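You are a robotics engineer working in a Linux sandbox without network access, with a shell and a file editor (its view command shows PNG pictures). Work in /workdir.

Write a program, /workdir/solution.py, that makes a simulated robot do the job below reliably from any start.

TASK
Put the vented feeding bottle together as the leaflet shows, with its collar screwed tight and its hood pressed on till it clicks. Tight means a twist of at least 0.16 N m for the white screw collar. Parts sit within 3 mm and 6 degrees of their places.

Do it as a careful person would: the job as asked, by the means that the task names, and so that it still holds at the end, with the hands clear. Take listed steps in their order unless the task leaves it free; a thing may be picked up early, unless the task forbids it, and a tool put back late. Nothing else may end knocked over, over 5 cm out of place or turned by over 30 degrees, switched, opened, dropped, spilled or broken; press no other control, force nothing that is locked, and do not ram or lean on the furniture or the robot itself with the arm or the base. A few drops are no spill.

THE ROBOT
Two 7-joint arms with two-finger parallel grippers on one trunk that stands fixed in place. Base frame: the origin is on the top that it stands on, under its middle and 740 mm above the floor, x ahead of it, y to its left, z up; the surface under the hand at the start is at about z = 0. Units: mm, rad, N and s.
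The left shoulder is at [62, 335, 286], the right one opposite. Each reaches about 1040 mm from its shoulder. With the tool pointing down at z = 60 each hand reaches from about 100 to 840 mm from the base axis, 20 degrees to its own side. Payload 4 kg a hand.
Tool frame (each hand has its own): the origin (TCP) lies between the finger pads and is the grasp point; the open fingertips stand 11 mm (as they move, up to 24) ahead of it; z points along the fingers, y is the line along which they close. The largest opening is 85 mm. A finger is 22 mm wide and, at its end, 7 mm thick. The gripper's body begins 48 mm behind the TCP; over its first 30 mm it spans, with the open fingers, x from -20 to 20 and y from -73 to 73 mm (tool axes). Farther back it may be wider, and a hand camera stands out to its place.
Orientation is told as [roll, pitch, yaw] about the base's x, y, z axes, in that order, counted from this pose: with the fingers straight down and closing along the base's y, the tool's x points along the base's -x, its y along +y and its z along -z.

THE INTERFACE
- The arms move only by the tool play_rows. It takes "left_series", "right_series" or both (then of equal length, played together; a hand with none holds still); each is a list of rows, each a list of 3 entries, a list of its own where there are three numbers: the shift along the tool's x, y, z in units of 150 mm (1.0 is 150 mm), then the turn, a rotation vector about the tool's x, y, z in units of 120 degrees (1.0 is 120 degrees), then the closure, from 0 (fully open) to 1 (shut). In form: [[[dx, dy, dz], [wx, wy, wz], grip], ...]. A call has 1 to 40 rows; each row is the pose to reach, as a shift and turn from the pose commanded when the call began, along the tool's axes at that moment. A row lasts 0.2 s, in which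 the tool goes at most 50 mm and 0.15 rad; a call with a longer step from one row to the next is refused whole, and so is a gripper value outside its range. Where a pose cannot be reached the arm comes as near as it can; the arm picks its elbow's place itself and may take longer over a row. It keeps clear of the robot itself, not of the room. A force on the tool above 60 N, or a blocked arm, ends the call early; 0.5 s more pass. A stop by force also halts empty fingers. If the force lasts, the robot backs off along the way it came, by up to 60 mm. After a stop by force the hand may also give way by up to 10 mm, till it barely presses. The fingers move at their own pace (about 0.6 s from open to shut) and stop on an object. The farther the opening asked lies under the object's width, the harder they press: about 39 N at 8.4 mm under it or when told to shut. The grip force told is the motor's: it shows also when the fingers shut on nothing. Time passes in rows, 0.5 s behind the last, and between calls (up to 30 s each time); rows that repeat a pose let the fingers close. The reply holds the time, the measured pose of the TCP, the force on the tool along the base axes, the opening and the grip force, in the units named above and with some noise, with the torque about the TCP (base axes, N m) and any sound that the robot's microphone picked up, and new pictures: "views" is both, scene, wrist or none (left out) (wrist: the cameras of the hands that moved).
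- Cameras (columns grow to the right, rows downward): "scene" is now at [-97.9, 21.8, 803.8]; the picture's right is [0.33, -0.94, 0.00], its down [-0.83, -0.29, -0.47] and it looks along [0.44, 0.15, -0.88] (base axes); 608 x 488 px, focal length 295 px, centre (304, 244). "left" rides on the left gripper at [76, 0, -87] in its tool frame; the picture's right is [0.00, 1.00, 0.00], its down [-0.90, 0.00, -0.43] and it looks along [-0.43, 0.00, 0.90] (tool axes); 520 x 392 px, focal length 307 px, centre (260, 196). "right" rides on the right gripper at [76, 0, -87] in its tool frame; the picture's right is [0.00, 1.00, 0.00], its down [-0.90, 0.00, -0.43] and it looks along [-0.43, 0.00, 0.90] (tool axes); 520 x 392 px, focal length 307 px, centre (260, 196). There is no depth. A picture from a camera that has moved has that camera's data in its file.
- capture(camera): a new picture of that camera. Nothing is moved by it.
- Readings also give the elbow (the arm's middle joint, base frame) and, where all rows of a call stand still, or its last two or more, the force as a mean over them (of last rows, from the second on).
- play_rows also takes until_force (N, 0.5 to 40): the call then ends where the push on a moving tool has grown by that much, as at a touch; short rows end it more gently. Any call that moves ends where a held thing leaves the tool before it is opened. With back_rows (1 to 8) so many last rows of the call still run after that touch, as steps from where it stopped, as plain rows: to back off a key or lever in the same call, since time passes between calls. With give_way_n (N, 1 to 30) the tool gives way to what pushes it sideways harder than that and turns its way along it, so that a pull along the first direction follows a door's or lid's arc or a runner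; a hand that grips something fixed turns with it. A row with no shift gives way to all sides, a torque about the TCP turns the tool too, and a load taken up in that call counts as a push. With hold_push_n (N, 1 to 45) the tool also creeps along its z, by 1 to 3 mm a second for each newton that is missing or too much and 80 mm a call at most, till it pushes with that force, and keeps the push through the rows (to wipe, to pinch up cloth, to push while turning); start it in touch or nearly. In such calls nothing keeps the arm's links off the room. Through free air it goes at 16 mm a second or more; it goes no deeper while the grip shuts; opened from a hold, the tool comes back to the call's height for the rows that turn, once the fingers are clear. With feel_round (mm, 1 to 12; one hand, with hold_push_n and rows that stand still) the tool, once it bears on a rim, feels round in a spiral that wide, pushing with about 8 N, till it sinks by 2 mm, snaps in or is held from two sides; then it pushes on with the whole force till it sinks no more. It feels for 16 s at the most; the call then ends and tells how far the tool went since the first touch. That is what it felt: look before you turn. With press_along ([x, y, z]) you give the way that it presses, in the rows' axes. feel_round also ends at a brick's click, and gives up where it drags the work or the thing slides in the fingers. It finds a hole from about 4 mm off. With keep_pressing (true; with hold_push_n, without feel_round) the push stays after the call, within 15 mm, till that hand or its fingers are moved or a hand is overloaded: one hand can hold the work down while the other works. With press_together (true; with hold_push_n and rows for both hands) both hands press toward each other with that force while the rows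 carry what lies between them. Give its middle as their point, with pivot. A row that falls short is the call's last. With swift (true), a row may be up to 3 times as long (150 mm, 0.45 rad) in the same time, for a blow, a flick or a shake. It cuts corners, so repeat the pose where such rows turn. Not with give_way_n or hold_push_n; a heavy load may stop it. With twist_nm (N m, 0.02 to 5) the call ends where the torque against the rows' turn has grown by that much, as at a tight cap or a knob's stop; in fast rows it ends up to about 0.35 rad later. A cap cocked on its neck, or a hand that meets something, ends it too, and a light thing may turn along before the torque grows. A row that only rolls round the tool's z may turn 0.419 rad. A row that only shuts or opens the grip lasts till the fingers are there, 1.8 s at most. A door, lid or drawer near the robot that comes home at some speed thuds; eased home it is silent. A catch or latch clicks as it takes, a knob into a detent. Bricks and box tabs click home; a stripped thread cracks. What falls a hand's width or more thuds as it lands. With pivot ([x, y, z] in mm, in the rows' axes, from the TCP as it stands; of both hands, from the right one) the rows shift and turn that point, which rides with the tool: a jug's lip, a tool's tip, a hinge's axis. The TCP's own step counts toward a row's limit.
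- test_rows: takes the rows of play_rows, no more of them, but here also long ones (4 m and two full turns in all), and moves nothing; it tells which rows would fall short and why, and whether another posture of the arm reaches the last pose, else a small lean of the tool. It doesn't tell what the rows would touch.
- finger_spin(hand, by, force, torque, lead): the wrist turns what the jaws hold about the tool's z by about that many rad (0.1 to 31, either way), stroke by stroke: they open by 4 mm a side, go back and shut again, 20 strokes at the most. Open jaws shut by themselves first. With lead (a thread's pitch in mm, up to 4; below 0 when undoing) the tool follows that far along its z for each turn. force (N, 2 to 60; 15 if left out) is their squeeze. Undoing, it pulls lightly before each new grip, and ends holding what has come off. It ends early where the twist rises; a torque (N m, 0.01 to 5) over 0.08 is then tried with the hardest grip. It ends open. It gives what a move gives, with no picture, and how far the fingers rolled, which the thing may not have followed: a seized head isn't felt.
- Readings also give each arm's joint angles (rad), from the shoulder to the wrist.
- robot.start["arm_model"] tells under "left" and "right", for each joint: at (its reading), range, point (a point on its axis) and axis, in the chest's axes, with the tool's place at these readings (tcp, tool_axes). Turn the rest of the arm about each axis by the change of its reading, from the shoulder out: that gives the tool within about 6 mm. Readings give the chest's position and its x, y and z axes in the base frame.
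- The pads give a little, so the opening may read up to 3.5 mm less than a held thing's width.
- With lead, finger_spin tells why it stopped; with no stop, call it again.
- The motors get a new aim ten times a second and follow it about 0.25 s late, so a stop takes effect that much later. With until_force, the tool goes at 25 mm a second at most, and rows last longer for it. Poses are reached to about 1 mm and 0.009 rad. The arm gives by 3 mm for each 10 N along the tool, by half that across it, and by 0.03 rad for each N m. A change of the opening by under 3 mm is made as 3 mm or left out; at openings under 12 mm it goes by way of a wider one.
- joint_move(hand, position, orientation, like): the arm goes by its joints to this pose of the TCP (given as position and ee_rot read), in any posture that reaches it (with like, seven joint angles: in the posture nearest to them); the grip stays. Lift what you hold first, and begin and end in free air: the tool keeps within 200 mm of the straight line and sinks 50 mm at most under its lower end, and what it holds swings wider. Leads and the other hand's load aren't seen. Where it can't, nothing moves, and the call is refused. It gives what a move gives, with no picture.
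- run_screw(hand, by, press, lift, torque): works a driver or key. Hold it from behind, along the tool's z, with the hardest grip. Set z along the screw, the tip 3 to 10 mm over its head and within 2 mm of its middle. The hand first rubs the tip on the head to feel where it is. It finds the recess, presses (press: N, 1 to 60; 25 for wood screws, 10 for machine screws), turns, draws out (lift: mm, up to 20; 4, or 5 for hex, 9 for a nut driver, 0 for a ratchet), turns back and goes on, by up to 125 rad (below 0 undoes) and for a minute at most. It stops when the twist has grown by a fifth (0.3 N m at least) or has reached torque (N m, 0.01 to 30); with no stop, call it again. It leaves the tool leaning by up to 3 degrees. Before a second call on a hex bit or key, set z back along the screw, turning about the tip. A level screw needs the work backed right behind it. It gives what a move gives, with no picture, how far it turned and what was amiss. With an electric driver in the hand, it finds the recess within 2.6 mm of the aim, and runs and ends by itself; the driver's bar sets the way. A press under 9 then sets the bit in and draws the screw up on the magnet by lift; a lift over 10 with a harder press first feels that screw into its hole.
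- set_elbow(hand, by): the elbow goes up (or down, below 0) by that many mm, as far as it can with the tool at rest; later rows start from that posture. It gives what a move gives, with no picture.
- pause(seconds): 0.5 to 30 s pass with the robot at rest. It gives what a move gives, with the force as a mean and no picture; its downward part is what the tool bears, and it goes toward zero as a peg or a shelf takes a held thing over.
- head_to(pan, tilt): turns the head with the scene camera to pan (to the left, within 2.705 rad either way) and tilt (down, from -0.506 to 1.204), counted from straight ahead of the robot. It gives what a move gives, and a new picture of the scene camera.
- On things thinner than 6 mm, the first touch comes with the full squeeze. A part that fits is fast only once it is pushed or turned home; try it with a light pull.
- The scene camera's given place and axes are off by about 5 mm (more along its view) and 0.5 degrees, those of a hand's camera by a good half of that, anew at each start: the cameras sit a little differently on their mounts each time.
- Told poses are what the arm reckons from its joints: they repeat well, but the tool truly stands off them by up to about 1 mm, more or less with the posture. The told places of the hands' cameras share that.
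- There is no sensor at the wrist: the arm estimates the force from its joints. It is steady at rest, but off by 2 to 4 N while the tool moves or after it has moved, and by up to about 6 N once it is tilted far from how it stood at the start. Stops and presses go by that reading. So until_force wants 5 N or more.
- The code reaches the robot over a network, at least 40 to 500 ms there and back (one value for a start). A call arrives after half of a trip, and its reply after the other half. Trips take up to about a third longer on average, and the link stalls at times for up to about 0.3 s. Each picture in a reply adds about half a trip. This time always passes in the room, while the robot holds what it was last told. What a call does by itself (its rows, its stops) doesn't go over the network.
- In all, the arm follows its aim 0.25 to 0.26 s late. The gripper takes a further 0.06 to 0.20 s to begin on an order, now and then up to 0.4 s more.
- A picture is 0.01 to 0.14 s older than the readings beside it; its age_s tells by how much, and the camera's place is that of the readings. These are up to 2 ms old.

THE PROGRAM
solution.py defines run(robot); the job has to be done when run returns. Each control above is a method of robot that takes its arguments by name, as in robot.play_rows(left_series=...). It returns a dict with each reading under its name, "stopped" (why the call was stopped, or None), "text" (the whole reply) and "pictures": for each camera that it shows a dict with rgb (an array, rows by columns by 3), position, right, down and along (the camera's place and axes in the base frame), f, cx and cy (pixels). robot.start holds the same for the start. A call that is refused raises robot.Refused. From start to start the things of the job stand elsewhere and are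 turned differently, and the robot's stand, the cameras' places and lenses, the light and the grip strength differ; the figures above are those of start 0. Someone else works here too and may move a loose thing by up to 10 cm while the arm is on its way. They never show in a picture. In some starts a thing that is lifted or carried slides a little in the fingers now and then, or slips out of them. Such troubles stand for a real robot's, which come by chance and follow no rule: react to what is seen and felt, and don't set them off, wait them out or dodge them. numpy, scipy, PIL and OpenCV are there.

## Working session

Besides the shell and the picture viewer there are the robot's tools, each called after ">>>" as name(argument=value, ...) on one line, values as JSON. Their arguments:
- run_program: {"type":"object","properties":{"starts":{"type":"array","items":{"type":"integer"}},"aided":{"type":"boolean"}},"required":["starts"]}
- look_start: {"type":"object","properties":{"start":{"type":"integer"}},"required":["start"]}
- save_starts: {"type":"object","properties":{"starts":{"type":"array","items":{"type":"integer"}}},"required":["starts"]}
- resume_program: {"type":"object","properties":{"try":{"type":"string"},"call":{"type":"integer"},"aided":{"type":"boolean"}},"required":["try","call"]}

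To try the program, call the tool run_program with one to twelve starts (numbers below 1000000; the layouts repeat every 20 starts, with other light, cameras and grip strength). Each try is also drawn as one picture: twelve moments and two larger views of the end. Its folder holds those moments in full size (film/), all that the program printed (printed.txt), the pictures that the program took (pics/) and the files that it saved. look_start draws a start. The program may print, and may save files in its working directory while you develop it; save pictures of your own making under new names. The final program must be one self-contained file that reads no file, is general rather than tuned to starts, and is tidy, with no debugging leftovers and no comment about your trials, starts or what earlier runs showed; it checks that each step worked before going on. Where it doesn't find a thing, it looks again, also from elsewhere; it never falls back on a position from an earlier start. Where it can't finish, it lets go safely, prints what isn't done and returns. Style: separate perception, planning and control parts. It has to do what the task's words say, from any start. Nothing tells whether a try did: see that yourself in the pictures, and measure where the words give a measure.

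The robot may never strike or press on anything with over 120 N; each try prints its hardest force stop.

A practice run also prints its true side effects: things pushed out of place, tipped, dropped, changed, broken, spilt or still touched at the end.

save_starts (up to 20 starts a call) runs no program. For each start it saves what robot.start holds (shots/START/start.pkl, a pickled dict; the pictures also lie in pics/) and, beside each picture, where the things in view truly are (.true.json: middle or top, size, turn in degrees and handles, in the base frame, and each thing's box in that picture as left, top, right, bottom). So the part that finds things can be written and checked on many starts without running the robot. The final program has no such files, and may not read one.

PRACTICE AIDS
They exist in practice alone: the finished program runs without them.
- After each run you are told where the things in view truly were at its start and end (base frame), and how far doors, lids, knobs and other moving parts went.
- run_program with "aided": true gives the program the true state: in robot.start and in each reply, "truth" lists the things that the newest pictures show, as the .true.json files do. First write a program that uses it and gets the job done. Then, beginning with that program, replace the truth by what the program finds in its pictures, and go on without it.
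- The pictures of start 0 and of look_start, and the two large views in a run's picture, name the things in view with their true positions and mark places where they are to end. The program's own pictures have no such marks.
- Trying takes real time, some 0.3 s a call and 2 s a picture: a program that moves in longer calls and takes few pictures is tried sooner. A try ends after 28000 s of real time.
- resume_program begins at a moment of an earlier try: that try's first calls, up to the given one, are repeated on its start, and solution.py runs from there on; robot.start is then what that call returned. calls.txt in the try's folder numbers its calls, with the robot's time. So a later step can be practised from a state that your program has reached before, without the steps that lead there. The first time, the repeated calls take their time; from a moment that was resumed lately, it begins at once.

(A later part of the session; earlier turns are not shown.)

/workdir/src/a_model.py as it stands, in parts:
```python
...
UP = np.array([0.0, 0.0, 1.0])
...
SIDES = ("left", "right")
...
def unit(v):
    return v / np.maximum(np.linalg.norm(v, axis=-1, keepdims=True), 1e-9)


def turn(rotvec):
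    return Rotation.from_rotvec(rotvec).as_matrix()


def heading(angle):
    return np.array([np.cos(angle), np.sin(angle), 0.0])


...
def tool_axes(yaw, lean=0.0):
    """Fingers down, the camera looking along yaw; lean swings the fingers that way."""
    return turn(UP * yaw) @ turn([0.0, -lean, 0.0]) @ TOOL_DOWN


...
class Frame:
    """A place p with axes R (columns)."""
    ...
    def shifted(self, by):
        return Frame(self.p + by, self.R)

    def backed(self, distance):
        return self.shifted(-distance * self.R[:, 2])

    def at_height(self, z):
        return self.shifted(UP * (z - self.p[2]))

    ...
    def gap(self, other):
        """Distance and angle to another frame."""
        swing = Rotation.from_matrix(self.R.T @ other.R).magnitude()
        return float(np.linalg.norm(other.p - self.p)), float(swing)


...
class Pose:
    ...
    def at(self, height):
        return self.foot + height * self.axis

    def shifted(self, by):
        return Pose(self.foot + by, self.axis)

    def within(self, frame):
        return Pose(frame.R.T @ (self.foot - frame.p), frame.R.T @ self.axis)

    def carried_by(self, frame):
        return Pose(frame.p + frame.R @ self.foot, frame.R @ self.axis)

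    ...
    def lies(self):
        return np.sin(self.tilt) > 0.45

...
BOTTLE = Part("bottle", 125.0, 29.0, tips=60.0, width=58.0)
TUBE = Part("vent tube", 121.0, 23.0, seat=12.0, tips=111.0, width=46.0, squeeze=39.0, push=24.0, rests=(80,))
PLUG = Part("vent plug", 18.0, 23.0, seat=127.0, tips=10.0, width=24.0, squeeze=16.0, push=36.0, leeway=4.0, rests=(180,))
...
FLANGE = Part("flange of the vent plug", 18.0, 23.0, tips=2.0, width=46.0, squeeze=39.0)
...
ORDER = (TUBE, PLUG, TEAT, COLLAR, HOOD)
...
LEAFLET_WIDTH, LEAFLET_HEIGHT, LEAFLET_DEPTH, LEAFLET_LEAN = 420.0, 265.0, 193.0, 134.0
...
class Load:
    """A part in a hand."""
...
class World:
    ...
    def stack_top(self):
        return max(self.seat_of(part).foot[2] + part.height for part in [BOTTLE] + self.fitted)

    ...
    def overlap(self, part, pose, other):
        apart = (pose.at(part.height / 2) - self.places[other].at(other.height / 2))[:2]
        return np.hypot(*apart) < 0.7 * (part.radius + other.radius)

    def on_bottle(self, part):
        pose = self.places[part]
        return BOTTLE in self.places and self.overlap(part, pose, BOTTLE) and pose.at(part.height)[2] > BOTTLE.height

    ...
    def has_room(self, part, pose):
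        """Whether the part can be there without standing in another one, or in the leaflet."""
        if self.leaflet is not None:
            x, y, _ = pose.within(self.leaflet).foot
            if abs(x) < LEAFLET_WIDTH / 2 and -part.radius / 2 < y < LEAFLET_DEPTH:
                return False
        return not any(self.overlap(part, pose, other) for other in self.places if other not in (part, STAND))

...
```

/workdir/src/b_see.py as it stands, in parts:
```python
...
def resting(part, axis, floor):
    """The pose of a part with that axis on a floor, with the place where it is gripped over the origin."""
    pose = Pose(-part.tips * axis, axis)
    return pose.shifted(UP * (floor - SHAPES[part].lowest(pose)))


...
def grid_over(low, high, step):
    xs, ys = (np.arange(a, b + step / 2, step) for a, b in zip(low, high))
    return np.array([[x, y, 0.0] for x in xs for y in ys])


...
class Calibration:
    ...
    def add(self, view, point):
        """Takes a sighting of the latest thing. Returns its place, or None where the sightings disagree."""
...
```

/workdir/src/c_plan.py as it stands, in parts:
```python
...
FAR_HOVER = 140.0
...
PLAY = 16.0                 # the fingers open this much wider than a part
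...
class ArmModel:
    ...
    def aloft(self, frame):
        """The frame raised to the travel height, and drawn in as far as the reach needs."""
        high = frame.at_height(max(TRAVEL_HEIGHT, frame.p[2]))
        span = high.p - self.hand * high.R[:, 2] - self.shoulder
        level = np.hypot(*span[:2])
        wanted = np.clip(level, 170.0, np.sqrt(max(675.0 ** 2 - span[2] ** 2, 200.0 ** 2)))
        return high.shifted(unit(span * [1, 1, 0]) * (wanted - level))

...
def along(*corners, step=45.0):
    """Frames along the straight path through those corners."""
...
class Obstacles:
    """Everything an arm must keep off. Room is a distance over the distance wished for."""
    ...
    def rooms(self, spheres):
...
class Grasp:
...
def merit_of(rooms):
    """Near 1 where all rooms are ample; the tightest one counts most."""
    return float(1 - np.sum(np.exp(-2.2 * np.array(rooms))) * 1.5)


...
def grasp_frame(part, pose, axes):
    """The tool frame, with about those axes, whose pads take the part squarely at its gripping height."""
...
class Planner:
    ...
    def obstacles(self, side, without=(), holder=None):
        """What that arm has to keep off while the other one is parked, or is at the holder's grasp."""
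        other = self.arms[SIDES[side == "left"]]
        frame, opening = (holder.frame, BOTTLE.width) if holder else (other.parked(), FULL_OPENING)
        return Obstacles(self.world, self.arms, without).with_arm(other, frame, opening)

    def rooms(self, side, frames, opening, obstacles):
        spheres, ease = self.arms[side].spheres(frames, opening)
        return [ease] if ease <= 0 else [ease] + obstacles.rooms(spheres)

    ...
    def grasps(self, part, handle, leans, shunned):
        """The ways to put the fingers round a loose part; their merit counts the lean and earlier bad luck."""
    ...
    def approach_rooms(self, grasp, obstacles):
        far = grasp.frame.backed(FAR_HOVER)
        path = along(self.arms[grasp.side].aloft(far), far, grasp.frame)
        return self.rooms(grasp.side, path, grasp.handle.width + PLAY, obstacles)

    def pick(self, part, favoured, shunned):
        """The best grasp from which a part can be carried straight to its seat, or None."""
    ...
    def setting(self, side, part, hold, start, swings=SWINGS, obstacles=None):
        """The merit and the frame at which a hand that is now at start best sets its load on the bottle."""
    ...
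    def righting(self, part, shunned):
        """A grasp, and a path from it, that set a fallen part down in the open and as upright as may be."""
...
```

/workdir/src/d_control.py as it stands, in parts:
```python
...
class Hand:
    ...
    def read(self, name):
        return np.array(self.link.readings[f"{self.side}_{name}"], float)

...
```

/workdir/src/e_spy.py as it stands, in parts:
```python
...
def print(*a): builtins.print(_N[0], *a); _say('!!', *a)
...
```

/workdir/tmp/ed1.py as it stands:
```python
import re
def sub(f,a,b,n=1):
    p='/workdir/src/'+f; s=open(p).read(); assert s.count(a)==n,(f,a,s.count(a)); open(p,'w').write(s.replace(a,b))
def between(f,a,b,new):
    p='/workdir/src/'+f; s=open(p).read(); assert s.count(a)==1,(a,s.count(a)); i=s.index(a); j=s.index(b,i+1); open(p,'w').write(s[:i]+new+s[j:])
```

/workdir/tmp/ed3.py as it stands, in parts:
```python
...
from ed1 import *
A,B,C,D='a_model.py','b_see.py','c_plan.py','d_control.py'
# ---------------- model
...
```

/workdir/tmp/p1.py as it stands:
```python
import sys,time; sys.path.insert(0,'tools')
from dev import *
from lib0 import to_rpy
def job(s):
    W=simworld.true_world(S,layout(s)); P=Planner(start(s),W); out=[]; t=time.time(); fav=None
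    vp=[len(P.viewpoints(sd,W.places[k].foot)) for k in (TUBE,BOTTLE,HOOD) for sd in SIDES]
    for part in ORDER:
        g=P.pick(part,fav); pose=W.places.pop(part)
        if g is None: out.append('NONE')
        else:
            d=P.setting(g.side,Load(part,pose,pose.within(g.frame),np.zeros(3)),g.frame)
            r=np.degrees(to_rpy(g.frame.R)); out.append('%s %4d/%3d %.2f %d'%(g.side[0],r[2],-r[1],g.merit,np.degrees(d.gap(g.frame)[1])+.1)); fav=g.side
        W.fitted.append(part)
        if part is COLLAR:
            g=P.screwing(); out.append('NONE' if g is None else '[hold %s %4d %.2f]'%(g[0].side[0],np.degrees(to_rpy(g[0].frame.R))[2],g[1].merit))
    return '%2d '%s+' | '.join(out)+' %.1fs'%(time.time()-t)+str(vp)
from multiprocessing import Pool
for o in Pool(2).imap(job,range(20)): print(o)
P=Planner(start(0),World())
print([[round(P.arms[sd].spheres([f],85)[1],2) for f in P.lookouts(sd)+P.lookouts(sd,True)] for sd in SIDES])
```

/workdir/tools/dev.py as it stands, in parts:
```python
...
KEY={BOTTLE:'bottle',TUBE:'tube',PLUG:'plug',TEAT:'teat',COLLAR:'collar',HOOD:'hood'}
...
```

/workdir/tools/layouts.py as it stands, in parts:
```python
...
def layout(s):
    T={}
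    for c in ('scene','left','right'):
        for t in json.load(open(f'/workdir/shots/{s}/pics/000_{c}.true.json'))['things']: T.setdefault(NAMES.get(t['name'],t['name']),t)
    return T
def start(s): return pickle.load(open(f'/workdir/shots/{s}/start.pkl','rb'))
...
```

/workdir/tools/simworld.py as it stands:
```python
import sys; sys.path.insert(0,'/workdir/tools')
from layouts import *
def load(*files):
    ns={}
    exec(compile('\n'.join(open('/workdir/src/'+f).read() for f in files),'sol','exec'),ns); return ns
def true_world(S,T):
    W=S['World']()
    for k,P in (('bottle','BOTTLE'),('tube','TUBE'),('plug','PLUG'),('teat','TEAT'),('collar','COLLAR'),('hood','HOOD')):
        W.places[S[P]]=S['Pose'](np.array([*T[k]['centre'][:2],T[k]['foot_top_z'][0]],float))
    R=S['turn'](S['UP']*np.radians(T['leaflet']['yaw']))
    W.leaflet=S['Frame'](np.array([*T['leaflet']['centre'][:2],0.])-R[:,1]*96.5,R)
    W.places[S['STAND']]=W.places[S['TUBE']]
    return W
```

```bash
cd /workdir; export OMP_NUM_THREADS=1 OPENBLAS_NUM_THREADS=1; python3 - <<'E'
s=open('tmp/p1.py').read()
s=s.replace("P.pick(part,fav)","P.pick(part,fav,[])").replace("fav=None","fav='left'").replace("d=P.setting(g.side,Load(part,pose,pose.within(g.frame),np.zeros(3)),g.frame)","d=P.setting(g.side,part,pose.within(g.frame),g.frame)[1]")
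open('tmp/p1.py','w').write(s)
E
python3 tmp/p1.py | cut -c1-130
cat > tmp/p3.py <<'E'
import sys,time; sys.path.insert(0,'tools')
from dev import *
from lib0 import to_rpy
def job(s):
    rng=np.random.default_rng(s+100*int(sys.argv[1])); W=simworld.true_world(S,layout(s)); W.homes=dict(W.places); P=Planner(start(s),W); out=[]; tm=0
    for part in ORDER:
        home=W.places.pop(part)
        for tilt in (0,)+part.rests:
            if part is TUBE and not tilt: continue
            while True:
                p=home.foot+rng.uniform(0,1.1)*(W.places[BOTTLE].foot-home.foot)+rng.normal(0,45,3); t=np.radians(tilt)
                pose=resting(part,np.cos(t)*UP+np.sin(t)*heading(rng.uniform(0,6.3)),2).shifted(p*[1,1,0])
                if W.has_room(part,pose) and all(np.hypot(*(pose.at(h)-q.foot)[:2])>(part.radius if h else 5)+o.radius for o,q in W.places.items() for h in (0,part.tips,part.height*0.6)) and np.hypot(*p[:2])>78: break
            W.places[part]=pose; t0=time.time(); txt='%s%d:'%(KEY[part][:2],tilt)
            for k in range(3):
                g=P.pick(part,'left',[])
                if g: txt+='P%.1f'%g.merit; break
                g,path=P.righting(part,[])
                if not g: txt+='NONE%s'%pose.at(part.tips)[:2].round(); break
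                r=W.places[part].within(g.frame).carried_by(path[-1]); tl=np.degrees(r.tilt); txt+='R%.0f'%tl
                ax=UP if tl<45 or part is PLUG else unit(r.axis*[1,1,0])
                W.places[part]=resting(part,ax,4).shifted(r.at(part.tips)*[1,1,0])
            tm=max(tm,time.time()-t0); out.append(txt); del W.places[part]
        W.fitted.append(part)
    return '%2d '%s+' '.join(out)+' %.0fs'%tm
from multiprocessing import Pool
for o in Pool(2).imap(job,range(20)): print(o,flush=True)
E
timeout 550 python3 tmp/p3.py 0
```

```text
multiprocessing.pool.RemoteTraceback: 
"""
Traceback (most recent call last):
  File "/workdir/tmp/p1.py", line 8, in job
    g=P.pick(part,fav,[]); pose=W.places.pop(part)
  File "sol", line 1076, in pick
TypeError: can't multiply sequence by non-int of type 'numpy.bool'
"""

The above exception was the direct cause of the following exception:

Traceback (most recent call last):
  File "/workdir/tmp/p1.py", line 18, in <module>
    for o in Pool(2).imap(job,range(20)): print(o)
             ~~~~~~~~~~~~^^^^^^^^^^^^^^^
TypeError: can't multiply sequence by non-int of type 'numpy.bool'
multiprocessing.pool.RemoteTraceback: 
"""
Traceback (most recent call last):
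  File "/workdir/tmp/p3.py", line 16, in job
    g=P.pick(part,'left',[])
  File "sol", line 1076, in pick
TypeError: can't multiply sequence by non-int of type 'numpy.bool'
"""

The above exception was the direct cause of the following exception:

Traceback (most recent call last):
  File "/workdir/tmp/p3.py", line 27, in <module>
    for o in Pool(2).imap(job,range(20)): print(o,flush=True)
             ~~~~~~~~~~~~^^^^^^^^^^^^^^^
TypeError: can't multiply sequence by non-int of type 'numpy.bool'
```

```bash
cd /workdir; export OMP_NUM_THREADS=1 OPENBLAS_NUM_THREADS=1; python3 - <<'E'
import sys; sys.path.insert(0,'/workdir/tmp')
from ed1 import *
A='a_model.py'
sub(A,"return np.sin(self.tilt) > 0.45","return bool(np.sin(self.tilt) > 0.45)")
sub(A,"return BOTTLE in self.places and self.overlap(part, pose, BOTTLE) and pose.at(part.height)[2] > BOTTLE.height","return bool(BOTTLE in self.places and self.overlap(part, pose, BOTTLE) and pose.at(part.height)[2] > BOTTLE.height)")
E
python3 tmp/p1.py | cut -c1-130; timeout 520 python3 tmp/p3.py 0
```

```text
 0 r  -95/-12 0.32 0 | r -131/  0 0.65 0 | r -120/  0 0.59 0 | r -131/  0 0.60 0 | [hold r  119 0.52] | l -156/  0 0.50 0 3.6s[3, 
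 1 r -131/  0 0.82 0 | r  -72/  0 0.74 0 | r  -36/  0 0.29 0 | r -108/  0 0.27 0 | [hold l -127 0.63] | r -131/  0 0.70 0 3.6s[3, 
 2 r -156/  0 0.70 0 | r  -59/  0 0.64 0 | l  119/  0 0.40 0 | l   59/  0 0.55 0 | [hold l -127 0.42] | l  168/  0 0.43 0 2.7s[3, 
 3 r -144/  0 0.73 0 | r -131/  0 0.64 0 | l  119/  0 0.47 0 | l   72/  0 0.66 0 | [hold r  127 0.43] | l -168/ 11 0.45 0 3.0s[3, 
 4 r  -84/-12 0.29 0 | r  -95/  0 0.67 0 | r  144/  0 0.34 0 | r -131/  0 0.62 0 | [hold l -127 0.48] | l -156/  0 0.54 0 3.4s[3, 
 5 r  144/ 24 -0.04 0 | r  156/ 24 0.06 0 | r  168/ 11 0.10 0 | r -108/  0 0.05 0 | [hold l -142 0.20] | r -156/ 12 0.08 0 3.9s[3,
 6 r  -72/-12 0.38 0 | r -120/  0 0.52 0 | l  119/ 11 0.30 0 | l   59/  0 0.70 0 | [hold r  119 0.55] | l -167/  0 0.72 0 2.7s[3, 
 7 l  119/  0 0.93 0 | l  144/  0 0.72 0 | l  180/  0 0.63 0 | r  168/  0 0.68 0 | [hold r   97 0.68] | r -131/  0 0.74 0 1.8s[3, 
 8 r -144/  0 0.58 0 | r -131/  0 0.69 0 | l  132/  0 0.38 0 | l   48/  0 0.74 0 | [hold r  119 0.51] | l  180/  0 0.60 0 2.7s[3, 
 9 r  -84/-12 0.45 0 | r -120/  0 0.51 0 | r  144/  0 0.32 0 | r -108/  0 0.55 0 | [hold l -120 0.28] | l   59/  0 0.59 0 3.3s[3, 
10 r -144/  0 0.61 0 | r  -59/  0 0.75 0 | l  132/  0 0.36 0 | l   48/  0 0.49 0 | [hold l -120 0.50] | l  144/  0 0.67 0 2.8s[3, 
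11 r -131/  0 0.67 0 | r -144/  0 0.72 0 | l  144/  0 0.37 0 | l   48/  0 0.57 0 | [hold r  119 0.41] | l  144/  0 0.68 0 2.9s[3, 
12 r  -60/-12 0.49 0 | r -144/  0 0.70 0 | l  119/ 11 0.14 0 | l   84/  0 0.67 0 | [hold r  119 0.50] | l -168/ 11 0.50 0 2.8s[3, 
13 r -144/  0 0.74 0 | r  -84/  0 0.70 0 | l   72/  0 0.46 0 | l   59/  0 0.73 0 | [hold r  135 0.51] | l -168/ 11 0.51 0 2.6s[3, 
14 l  119/ 11 0.54 0 | r -120/  0 0.45 0 | l  132/  0 0.39 0 | l   59/  0 0.72 0 | [hold r  127 0.53] | l  180/  0 0.66 0 3.3s[3, 
15 r -131/  0 0.80 0 | r  144/  0 0.66 0 | r -144/  0 0.04 0 | r  168/-12 0.36 0 | [hold r   97 0.66] | r  168/-24 0.28 0 2.2s[3, 
16 r  168/ 11 0.45 0 | r -120/  0 0.58 0 | l   84/  0 0.53 0 | l   59/  0 0.77 0 | [hold l -135 0.59] | l  180/  0 0.59 0 2.7s[3, 
17 r -144/  0 0.81 0 | r  144/  0 0.74 0 | r -144/  0 0.72 0 | r  180/-12 0.31 0 | [hold r   97 0.69] | r  180/-23 0.23 0 2.1s[3, 
18 l  156/  0 0.89 0 | l  156/  0 0.78 0 | r -167/  0 0.61 0 | r  168/  0 0.88 0 | [hold r   97 0.68] | r  -95/  0 0.70 0 1.8s[3, 
19 l  180/ 11 0.50 0 | r -131/  0 0.57 0 | r  -48/  0 0.60 0 | r -131/  0 0.66 0 | [hold r  112 0.53] | l -167/  0 0.63 0 2.8s[3, 
[[1.03, 1.35, 1.09, 2.04, 0.54, 2.11, 0.68], [1.03, 1.35, 1.09, 2.04, 0.54, 2.11, 0.68]]
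 0 tu80:P-2.2 pl0:P0.4 pl180:NONE[227. 221.] te0:P0.5 te116:NONE[230.  14.] co0:P-0.4 co90:R31P0.6 co180:R85NONE[320. 117.] ho0:P0.4 ho98:NONE[181. 100.] ho180:R84R31P0.6 4s
 1 tu80:R32P0.8 pl0:P-0.2 pl180:R85P0.8 te0:P-3.1 te116:NONE[323.  -5.] co0:P0.3 co90:R19P0.3 co180:R84R31P0.4 ho0:P-0.4 ho98:R27P0.6 ho180:R84R31P0.6 4s
 2 tu80:R20P0.7 pl0:P0.5 pl180:NONE[209.  85.] te0:P-0.7 te116:NONE[147. -42.] co0:P-0.7 co90:R30P0.6 co180:R84R30P0.6 ho0:P0.3 ho98:R27P0.4 ho180:R84R30P0.4 4s
 3 tu80:P-2.7 pl0:P-1.9 pl180:NONE[206.  54.] te0:P0.5 te116:R32P0.2 co0:P0.6 co90:R27P0.7 co180:NONE[ 215. -125.] ho0:P0.5 ho98:R26P0.4 ho180:R84NONE[ 146. -152.] 3s
 4 tu80:NONE[216. 190.] pl0:P-0.2 pl180:R84P-0.3 te0:P-2.5 te116:NONE[240.  34.] co0:P0.6 co90:R31P0.6 co180:R84NONE[265.  34.] ho0:P0.6 ho98:R27P0.7 ho180:R84R31P0.7 4s
 5 tu80:NONE[ 79. 143.] pl0:P-0.7 pl180:NONE[ 59. 124.] te0:P-1.3 te116:R32P0.0 co0:P0.1 co90:NONE[192. 161.] co180:R84NONE[197.  58.] ho0:P-0.3 ho98:R26P0.1 ho180:NONE[72. 81.] 3s
 6 tu80:P-2.1 pl0:P0.4 pl180:NONE[168. 171.] te0:P-1.0 te116:NONE[202.  26.] co0:P-0.3 co90:R31P0.7 co180:R84R31P0.6 ho0:P0.7 ho98:R15P0.7 ho180:R84R31P0.7 5s
 7 tu80:NONE[437.  13.] pl0:P-0.3 pl180:R84P0.7 te0:P0.6 te116:R32P0.6 co0:P0.2 co90:R19P0.7 co180:R85R35P0.7 ho0:P0.5 ho98:R14P0.6 ho180:R72R30P0.6 6s
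 8 tu80:NONE[198. 123.] pl0:P0.4 pl180:NONE[243. 191.] te0:P-0.1 te116:NONE[224. -13.] co0:P-3.1 co90:R35P0.7 co180:NONE[189.   7.] ho0:P-0.1 ho98:R27P0.6 ho180:R84NONE[173. -59.] 3s
 9 tu80:NONE[288.  86.] pl0:P-2.8 pl180:NONE[245. 248.] te0:P-0.2 te116:NONE[221. 192.] co0:P0.4 co90:R27P0.6 co180:R84NONE[276.  34.] ho0:P0.6 ho98:R26P0.7 ho180:R84R31P0.7 4s
10 tu80:P-4.0 pl0:P0.6 pl180:NONE[213. 130.] te0:P0.6 te116:NONE[189. -28.] co0:P0.7 co90:R31P0.5 co180:R84R30P0.5 ho0:P0.8 ho98:NONE[273. -64.] ho180:R84R30P0.7 5s
11 tu80:NONE[146.  64.] pl0:P0.3 pl180:NONE[152.  92.] te0:P-0.6 te116:NONE[273.  76.] co0:P0.5 co90:R31P0.6 co180:R84R31P0.6 ho0:P0.4 ho98:R26P0.7 ho180:R84R31P0.7 4s
12 tu80:P-1.6 pl0:P0.6 pl180:R85P0.6 te0:P0.6 te116:NONE[185. 105.] co0:P0.7 co90:R30P0.7 co180:R84R31P0.7 ho0:P0.7 ho98:R26P0.5 ho180:R84R30P0.5 3s
13 tu80:R8P0.7 pl0:P0.1 pl180:R84P0.6 te0:P0.5 te116:R32P0.6 co0:P0.6 co90:NONE[143. -52.] co180:NONE[109.  11.] ho0:P0.7 ho98:R35P0.5 ho180:R84R30P0.5 3s
14 tu80:P-2.2 pl0:P-0.4 pl180:R84P0.3 te0:P0.3 te116:NONE[235. -14.] co0:P-2.7 co90:R30P0.7 co180:R84NONE[263. -11.] ho0:P0.7 ho98:NONE[157.   7.] ho180:R84R30P0.7 3s
15 tu80:NONE[551. -18.] pl0:P0.7 pl180:NONE[ 589. -111.] te0:P0.5 te116:NONE[ 511. -152.] co0:P-1.4 co90:NONE[588. -36.] co180:R72R30P0.2 ho0:P0.2 ho98:R2P0.2 ho180:R72NONE[751.   5.] 4s
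16 tu80:P-4.8 pl0:P0.5 pl180:R84P0.3 te0:P0.7 te116:R32P0.6 co0:P0.8 co90:NONE[274.  -4.] co180:R84NONE[260. -21.] ho0:P0.3 ho98:NONE[220. -61.] ho180:R84R30P0.6 3s
17 tu80:P-0.2 pl0:P0.8 pl180:R85P0.8 te0:P0.6 te116:R32P0.6 co0:P0.4 co90:R30P0.2 co180:R84NONE[644. -93.] ho0:P-0.0 ho98:R26P0.1 ho180:R73NONE[810. -97.] 3s
18 tu80:P-3.3 pl0:P-0.1 pl180:R84P0.7 te0:P0.6 te116:NONE[532. -97.] co0:P0.4 co90:NONE[481.  -4.] co180:R84R0P0.8 ho0:P0.1 ho98:R2P0.6 ho180:R72R0P0.6 4s
19 tu80:P-4.3 pl0:P-2.2 pl180:R85P0.5 te0:P0.4 te116:NONE[220. 100.] co0:P0.4 co90:R27P0.7 co180:R84R31P0.7 ho0:P0.5 ho98:R26P0.7 ho180:R84R31P0.7 3s
```

```bash
cd /workdir; export OMP_NUM_THREADS=1 OPENBLAS_NUM_THREADS=1; cat > tmp/p4.py <<'E'
import sys,time; sys.path.insert(0,'tools')
from dev import *
def job(s):
    W=simworld.true_world(S,layout(s)); W.homes=dict(W.places); P=Planner(start(s),W); out=[]
    for part in ORDER:
        home=W.places.pop(part)
        if part is not TUBE:
            txt=KEY[part][:2]; ob={sd:P.obstacles(sd) for sd in SIDES}
            for lean in (-84,-72,-60,-48,36,45):
                n=0
                for sd in SIDES:
                    for yaw in np.radians(np.arange(0,360,15)):
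                        ax=tool_axes(yaw,np.radians(lean)); down=Frame(home.foot+UP*24-ax[:,2]*14,ax)
                        r=P.rooms(sd,along(down.at_height(W.stack_top()+75),down,down.backed(FAR_HOVER),P.arms[sd].aloft(down.backed(FAR_HOVER))),62,ob[sd]); n+=min(r)>0
                txt+=' %2d'%n
            out.append(txt)
        W.fitted.append(part)
    return '%2d '%s+' | '.join(out)
from multiprocessing import Pool
for o in Pool(2).imap(job,range(20)): print(o,flush=True)
E
python3 tmp/p4.py
```

```text
 0 pl  0  0  0  1  6  1 | te  0  0  0  3 11  6 | co  0  0  2  5 11  7 | ho  0  0  1  6 15  8
 1 pl  0  4  4  5 10  6 | te  0  1  2  3  9  4 | co  0  0  0  1  6  1 | ho  0  0  0  4 11  7
 2 pl  0  0  0  0  5  0 | te  0  0  0  1  4  3 | co  0  0  1  2  6  2 | ho  0  0  1  4 17 11
 3 pl  0  0  0  0  3  0 | te  0  0  0  0  6  4 | co  0  0  0  3 15  6 | ho  0  0  1  4 16  9
 4 pl  0  0  0  1 11  2 | te  0  0  0  3  8  5 | co  0  0  1  2 11  3 | ho  0  0  0  6 12  9
 5 pl  0  1  2  4 11  6 | te  0  0  1  2 10  6 | co  0  0  0  2 11  5 | ho  0  0  1  5 15  8
 6 pl  0  0  0  0  1  0 | te  0  0  0  2  8  5 | co  0  0  0  3 10  4 | ho  0  0  0  6 13  8
 7 pl  0  1  1  1 10  3 | te  0  2  4  6 12  8 | co  0  2  3  6 15  6 | ho  0  6 10 14 18 12
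 8 pl  0  0  0  0  6  0 | te  0  0  0  1  6  3 | co  0  0  1  4  9  6 | ho  0  0  0  5 14  8
 9 pl  0  0  0  0  2  0 | te  0  0  0  3  7  4 | co  0  0  0  3 11  3 | ho  0  0  1  6 16  6
10 pl  0  0  0  1  7  1 | te  0  0  0  0  5  1 | co  0  0  1  1  8  1 | ho  0  0  1  4 15  7
11 pl  0  0  0  1  5  1 | te  0  0  0  1  9  2 | co  0  0  1  2  7  3 | ho  0  0  1  5 14  8
12 pl  0  0  0  1 10  1 | te  0  0  0  1  3  3 | co  0  0  0  4  8  4 | ho  0  0  1  5 13  8
13 pl  0  0  1  2  7  3 | te  0  0  0  3  8  6 | co  0  0  1  5 14  7 | ho  0  1  2  5 18  8
14 pl  0  0  2  3  8  2 | te  0  0  0  2  6  6 | co  0  0  1  3 12  4 | ho  0  0  1  7 21  8
15 pl  0  1  2  3 12  4 | te  0  3  3  3  3  2 | co  0  2  3  2  3  3 | ho  0  4  7  8  9  5
16 pl  0  0  0  1  4  2 | te  0  1  1  3  9  6 | co  0  1  2  5 13  5 | ho  0  1  2  5 21  9
17 pl  0  1  2  3 11  5 | te  0  3  4  4  7  5 | co  0  4  4  5  7  5 | ho  0  6  7 11  9  7
18 pl  0  0  1  3 15  7 | te  0  2  3  6  9  8 | co  0  1  3  9 12  8 | ho  0  5 13 15 16 13
19 pl  0  0  0  0  6  0 | te  0  0  0  4 10  5 | co  0  0  1  4 15  5 | ho  0  0  1  7 18  9
```

View /workdir/tmp/maps.png

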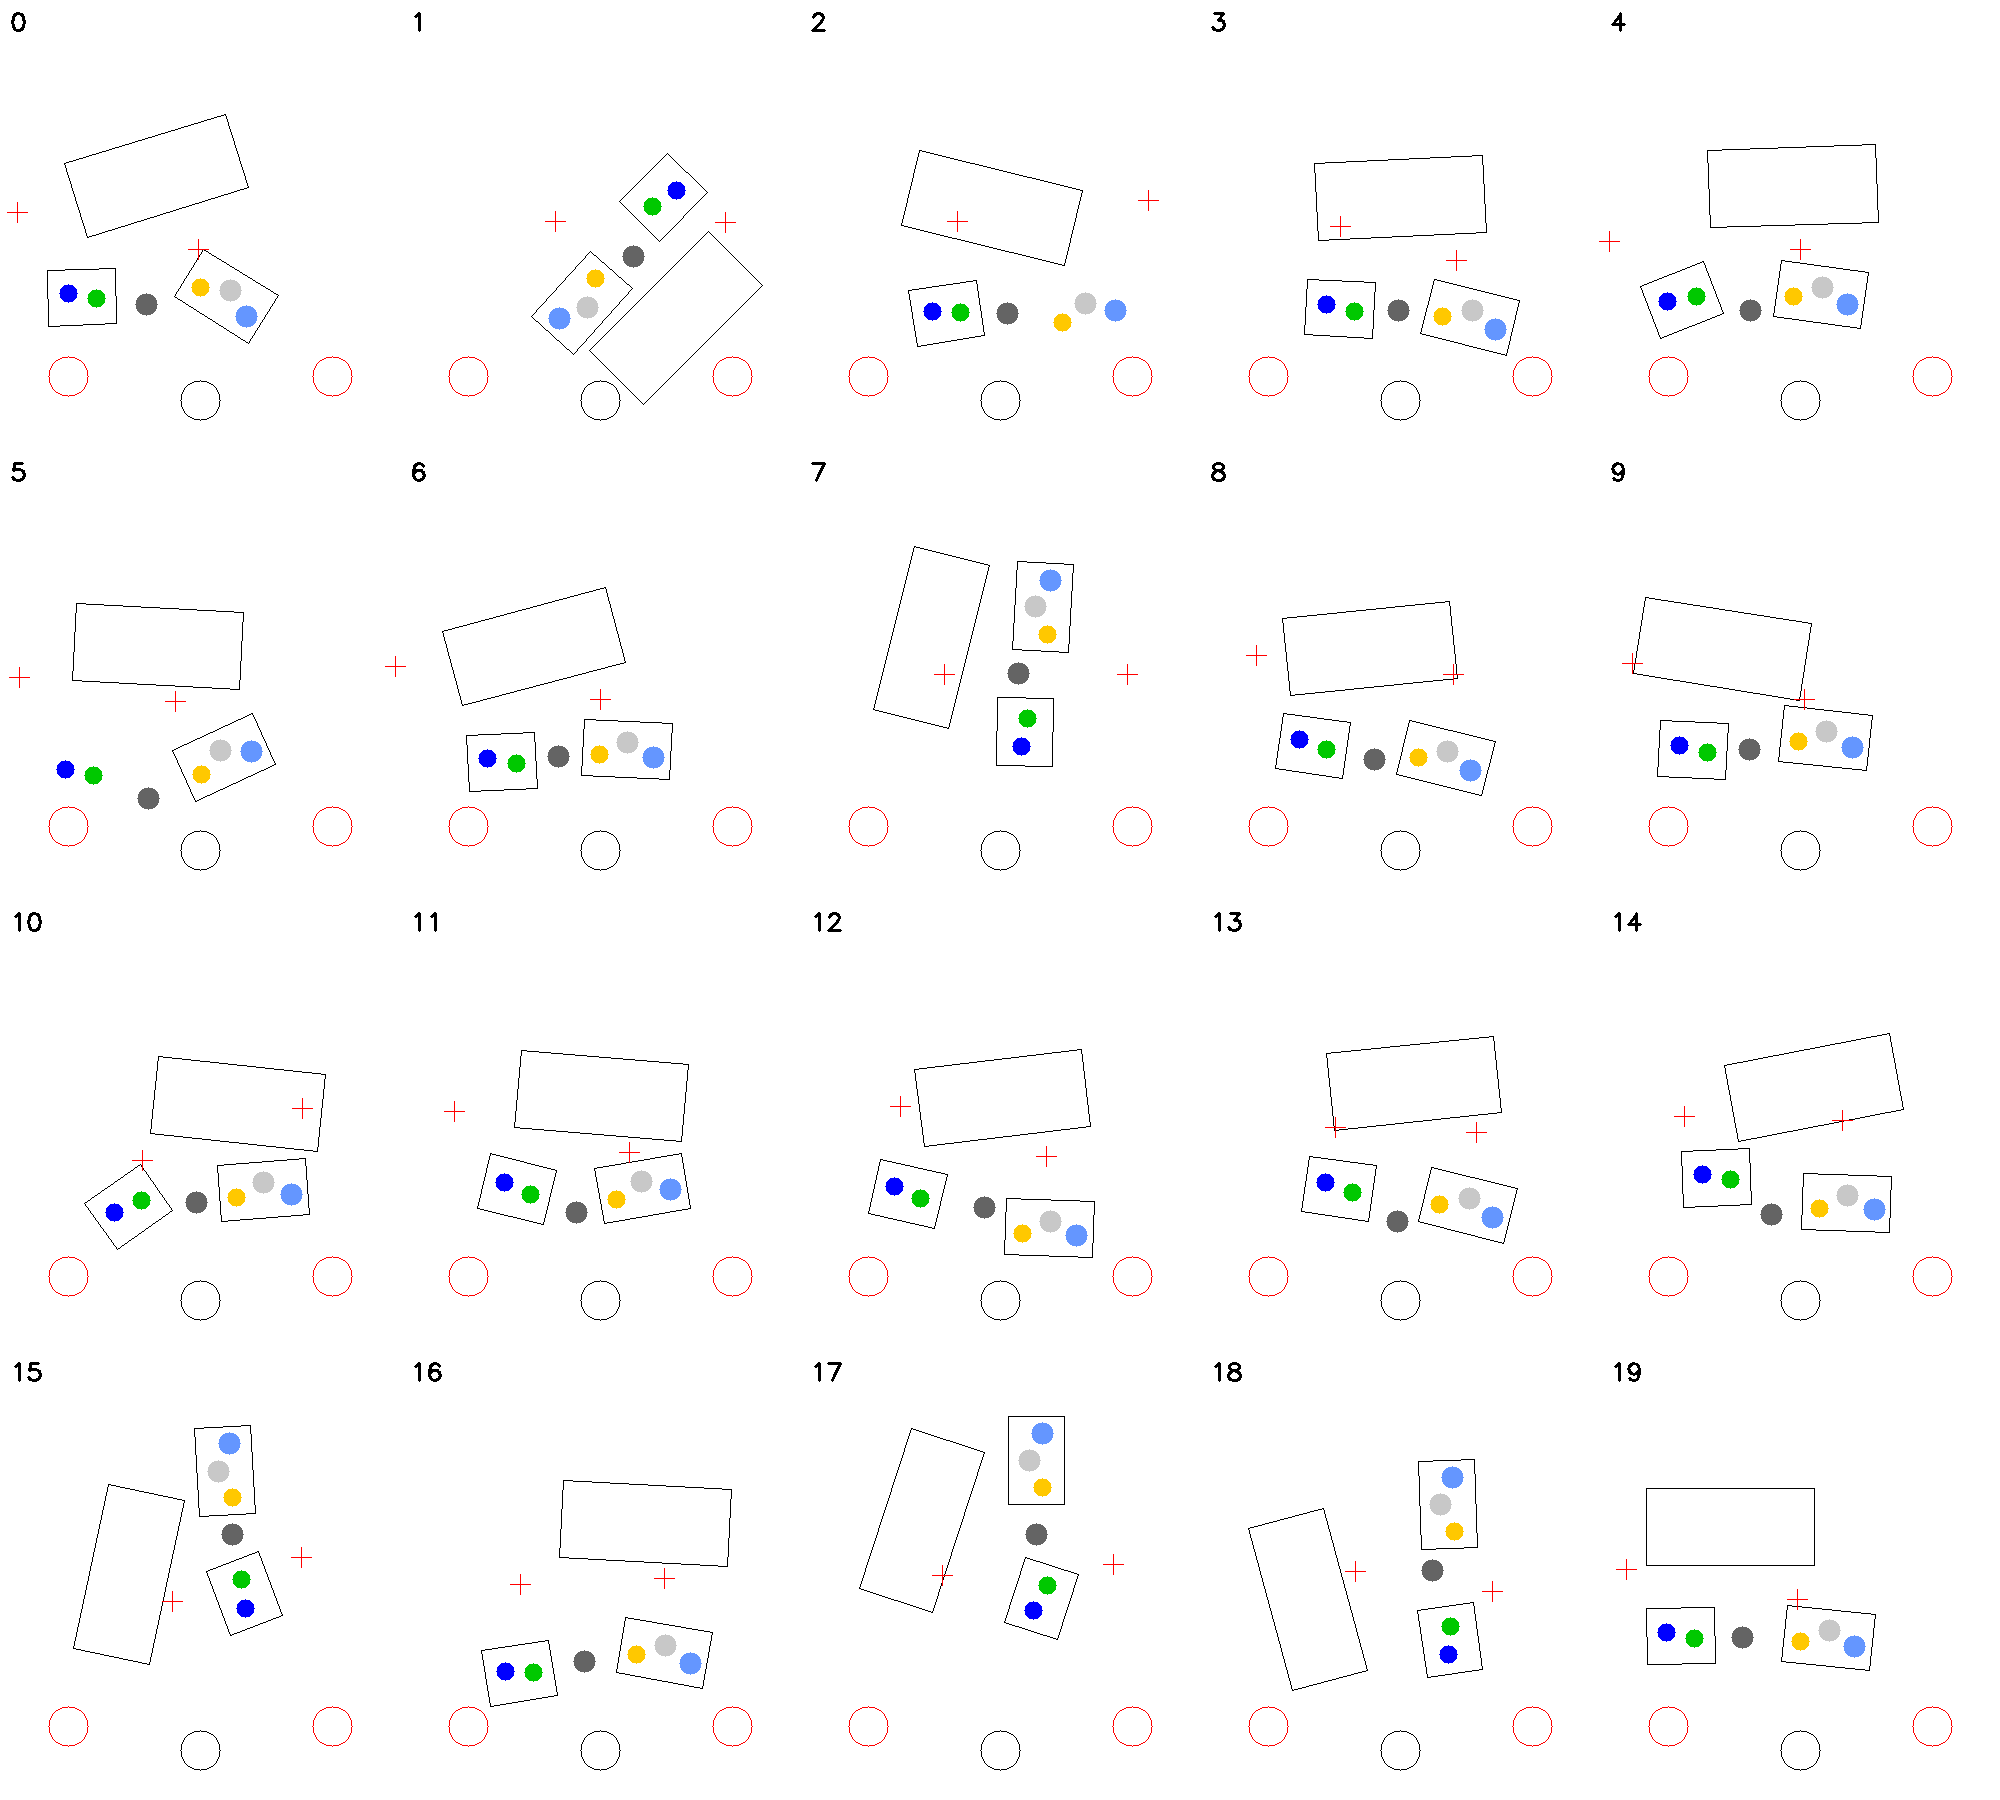

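```bash
cd /workdir; export OMP_NUM_THREADS=1 OPENBLAS_NUM_THREADS=1; cat > tmp/ed4.py <<'E'
import sys; sys.path.insert(0,'/workdir/tmp')
from ed1 import *
A,B,C,D='a_model.py','b_see.py','c_plan.py','d_control.py'
between(C,'    def grasps(self','    def approach_rooms','''    def grasps(self, part, handle, leans, shunned):
        """The ways to put the fingers round a loose part; their merit counts the slant and earlier bad luck."""
        pose, yaws, rolls = self.world.places[part], np.radians(np.arange(0, 360, 12)), [0.0]
        if pose.lies:
            yaws, rolls = np.arctan2(pose.axis[1], pose.axis[0]) + np.array([0.0, np.pi]), [0.0, 0.25, -0.25, 0.5, -0.5]
        for lean, yaw, roll in itertools.product(np.radians(leans), yaws, rolls):
            frame = grasp_frame(handle, pose, turn(roll * pose.axis) @ tool_axes(yaw, lean))
            misses = sum(abs(frame.R[:, 1] @ other.frame.R[:, 1]) > 0.92 for other in shunned)
            for side in SIDES:
                repeats = sum(side == other.side and frame.gap(other.frame)[1] < 0.2 for other in shunned)
                yield Grasp(side, frame, handle, -1.2 * abs(lean) * pose.stands - abs(roll) - 0.15 * (misses + repeats))

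''')
between(C,'    def righting(self','    def screwing','''    def open_spots(self):
        """The places on the table, between the things known to stand on it, that have the most room round them."""
        world, spots = self.world, []
        homes = np.array([pose.foot for pose in world.homes.values()])
        known = np.vstack([homes, world.leaflet.p + LEAFLET_DEPTH * world.leaflet.R[:, 1]] + [arm.shoulder for arm in self.arms.values()])
        grid = [spot for spot in grid_over(known.min(axis=0)[:2], known.max(axis=0)[:2], 30.0)
                if np.linalg.norm(homes - spot, axis=1).min() > 125]        # clear of the trays
        obstacles = Obstacles(world, self.arms)
        for spot in sorted(grid, key=lambda spot: -min(obstacles.rooms(np.r_[spot[:2], 60.0, 1.0][None]))):
            if len(spots) < 4 and all(np.linalg.norm(spot - other) > 130 for other in spots):
                spots.append(spot)
        return spots

    def set_down(self, part, grasp, hold, lean, spots, obstacles):
        """The merit and the path of the best way from a grasp to one of the spots, arriving with that lean."""
        best, arm, high = (-np.inf, None), self.arms[grasp.side], self.world.stack_top() + 90
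        for spot, yaw in itertools.product(spots, np.radians(np.arange(0, 360, 20))):
            axes = tool_axes(yaw, lean)
            down = Frame(resting(part, axes @ hold.axis, 0.0).foot + spot - axes @ hold.foot, axes)
            path = [grasp.frame.backed(50), grasp.frame.backed(50).at_height(high), down.at_height(high), down]
            for frames in ([down], along(*path, down.backed(FAR_HOVER), arm.aloft(down.backed(FAR_HOVER)))):
                rooms = self.rooms(grasp.side, frames, grasp.handle.width + PLAY, obstacles)
                if min(rooms) <= 0 or merit_of(rooms) <= best[0]:
                    break
            else:
                best = merit_of(rooms), path
        return best

    def righting(self, part, shunned):
        """A grasp, and a path from it, that set a fallen part down in the open and as upright as may be."""
        world, options, best = self.world, [], (-np.inf, None, None)
        pose = world.places[part]
        obstacles = {side: self.obstacles(side, [part]) for side in SIDES}
        for grasp in self.grasps(part, FLANGE if part is PLUG else part, range(-60, 49, 12), shunned):
            rooms, hold = self.approach_rooms(grasp, obstacles[grasp.side]), pose.within(grasp.frame)
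            upright = np.arctan2(-hold.axis[0], -hold.axis[2])      # the lean at which the part would be so
            for lean in {np.clip(upright, -limit, min(limit, 0.75)) for limit in np.radians([30, 45, 60, 75])}:
                tilt = abs(upright - lean)
                if min(rooms) > 0 and tilt < (0.8 if pose.tilt < 2.6 else 2.6):
                    merit = grasp.merit + merit_of(rooms) - np.interp(tilt, [0, 0.5, 0.8, 1.2, 1.6], [0, 0.2, 0.8, 1.5, 2.7])
                    options.append((merit - 0.2 * lean ** 2, grasp, hold, lean))
        spots, tried = self.open_spots() + [world.homes[part].foot] * (part is not TUBE), set()
        for merit, grasp, hold, lean in sorted(options, key=lambda option: -option[0]):
            kind = grasp.side, round(lean, 1), round(np.arctan2(*grasp.frame.R[:2, 0]))
            if merit > best[0] and kind not in tried and len(tried) < 30:
                tried.add(kind)
                onward, path = self.set_down(part, grasp, hold, lean, spots, obstacles[grasp.side])
                if path and merit + onward - 1 > best[0]:
                    best = merit + onward - 1, grasp, path
        return best[1:]

''')
E
python3 tmp/ed4.py; sed -i 's/ax=UP if tl<45 or part is PLUG else unit(r.axis\*\[1,1,0\])/ax=UP if tl<50 or part is PLUG and tl<80 else -UP if part is PLUG or tl>125 else unit(r.axis*[1,1,0])/; s/for k in range(3):/for k in range(4):/' tmp/p3.py; timeout 570 python3 tmp/p3.py 0
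```

```text
 0 tu80:P-2.2 pl0:P0.4 pl180:R138R77P0.2 te0:P0.5 te116:R44P0.6 co0:P-0.4 co90:R30P0.7 co180:R72R23P0.7 ho0:P0.4 ho98:NONE[181. 100.] ho180:R72R23P0.6 4s
 1 tu80:P-3.1 pl0:P-0.2 pl180:R138R72P0.8 te0:P-3.1 te116:NONE[323.  -5.] co0:P0.3 co90:R35P0.7 co180:R72R11P0.9 ho0:P-0.4 ho98:R26P0.8 ho180:R72R11P0.9 4s
 2 tu80:P-4.7 pl0:P0.5 pl180:R138R126R126R126 te0:P-0.7 te116:NONE[147. -42.] co0:P-0.7 co90:R0P0.2 co180:R126R138R114R12 ho0:P0.3 ho98:R43P0.3 ho180:R126R126R114R12 12s
 3 tu80:P-2.2 pl0:P-1.9 pl180:R126R126R126R126 te0:P0.5 te116:R37P0.4 co0:P0.6 co90:R23P0.4 co180:R138R126R138R126 ho0:P0.5 ho98:R29P0.5 ho180:R138R126R126R126 11s
 4 tu80:NONE[216. 190.] pl0:P-0.2 pl180:R126R138R138R138 te0:P-2.5 te116:NONE[240.  34.] co0:P0.6 co90:R35P0.2 co180:R138R126R126R126 ho0:P0.6 ho98:R31P0.2 ho180:R126R72R23P0.4 12s
 5 tu80:NONE[ 79. 143.] pl0:P-0.7 pl180:R135R114R114R114 te0:P-1.3 te116:R35P-0.0 co0:P0.1 co90:R45P-0.3 co180:R138R72R30P0.1 ho0:P-0.3 ho98:R41P0.1 ho180:NONE[72. 81.] 8s
 6 tu80:P-1.2 pl0:P0.4 pl180:R137R77P0.3 te0:P-1.0 te116:NONE[202.  26.] co0:P-0.3 co90:R23P0.7 co180:R138R72R33P0.7 ho0:P0.7 ho98:R20P0.7 ho180:R72R23P0.7 5s
 7 tu80:P-5.5 pl0:P-0.3 pl180:R72P0.7 te0:P0.6 te116:R32P0.7 co0:P0.2 co90:R23P0.7 co180:R138R72R23P0.8 ho0:P0.5 ho98:R29P0.6 ho180:R72R21P0.6 5s
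 8 tu80:R37P0.7 pl0:P0.4 pl180:R137R72P0.5 te0:P-0.1 te116:NONE[224. -13.] co0:P-3.1 co90:R30P0.6 co180:R138R72R30P0.6 ho0:P-0.1 ho98:R31P0.3 ho180:R72R35P0.6 4s
 9 tu80:NONE[288.  86.] pl0:P-2.8 pl180:R138R72P0.6 te0:P-0.2 te116:NONE[221. 192.] co0:P0.4 co90:R35P0.2 co180:R138R72R30P0.5 ho0:P0.6 ho98:R26P0.6 ho180:R72R23P0.6 5s
10 tu80:P-2.8 pl0:P0.6 pl180:R135R138R138R72 te0:P0.6 te116:NONE[189. -28.] co0:P0.7 co90:R35P0.7 co180:R137R126R138R138 ho0:P0.8 ho98:R38P0.8 ho180:R138R72R23P0.8 11s
11 tu80:P-4.4 pl0:P0.3 pl180:R138R126R126R126 te0:P-0.6 te116:NONE[273.  76.] co0:P0.5 co90:R35P0.5 co180:R138R126R126R126 ho0:P0.4 ho98:R41P0.4 ho180:R138R72R0P0.4 10s
12 tu80:P-1.6 pl0:P0.6 pl180:R138R138R126R126 te0:P0.6 te116:R35P0.3 co0:P0.7 co90:R33P0.4 co180:R138R126R126R126 ho0:P0.7 ho98:R41P0.4 ho180:R126R126R126R126 14s
13 tu80:R26P0.3 pl0:P0.1 pl180:R126R126R126R114 te0:P0.5 te116:R32P0.3 co0:P0.6 co90:R9P0.3 co180:NONE[109.  11.] ho0:P0.7 ho98:R32P0.3 ho180:R138R126R114R12 9s
14 tu80:P-2.0 pl0:P-0.4 pl180:R138R126R126R126 te0:P0.3 te116:NONE[235. -14.] co0:P-2.7 co90:R21P0.3 co180:R138R126R138R126 ho0:P0.7 ho98:NONE[157.   7.] ho180:R72R11P0.4 11s
15 tu80:NONE[551. -18.] pl0:P0.7 pl180:R138R72P0.4 te0:P0.5 te116:NONE[ 511. -152.] co0:P-1.4 co90:R30P0.7 co180:R72R30P0.2 ho0:P0.2 ho98:R20P0.4 ho180:R72R18P0.7 3s
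16 tu80:P-3.3 pl0:P0.5 pl180:R137R72P0.7 te0:P0.7 te116:R32P0.7 co0:P0.8 co90:NONE[274.  -4.] co180:R72R30P0.8 ho0:P0.3 ho98:R26P0.8 ho180:R72R23P0.7 4s
17 tu80:P-0.2 pl0:P0.8 pl180:R72P0.4 te0:P0.6 te116:R44P0.4 co0:P0.4 co90:R23P0.7 co180:R72R30P0.8 ho0:P-0.0 ho98:R35P0.1 ho180:R72R30P0.7 2s
18 tu80:P-2.1 pl0:P-0.1 pl180:R72P0.7 te0:P0.6 te116:NONE[532. -97.] co0:P0.4 co90:R42P0.7 co180:R138R72R30P0.7 ho0:P0.1 ho98:R17P0.6 ho180:R72R24P0.6 5s
19 tu80:P-1.4 pl0:P-2.2 pl180:R138R72P0.6 te0:P0.4 te116:R44P0.6 co0:P0.4 co90:R21P0.6 co180:R72R23P0.6 ho0:P0.5 ho98:R26P0.7 ho180:R72R23P0.6 4s
```

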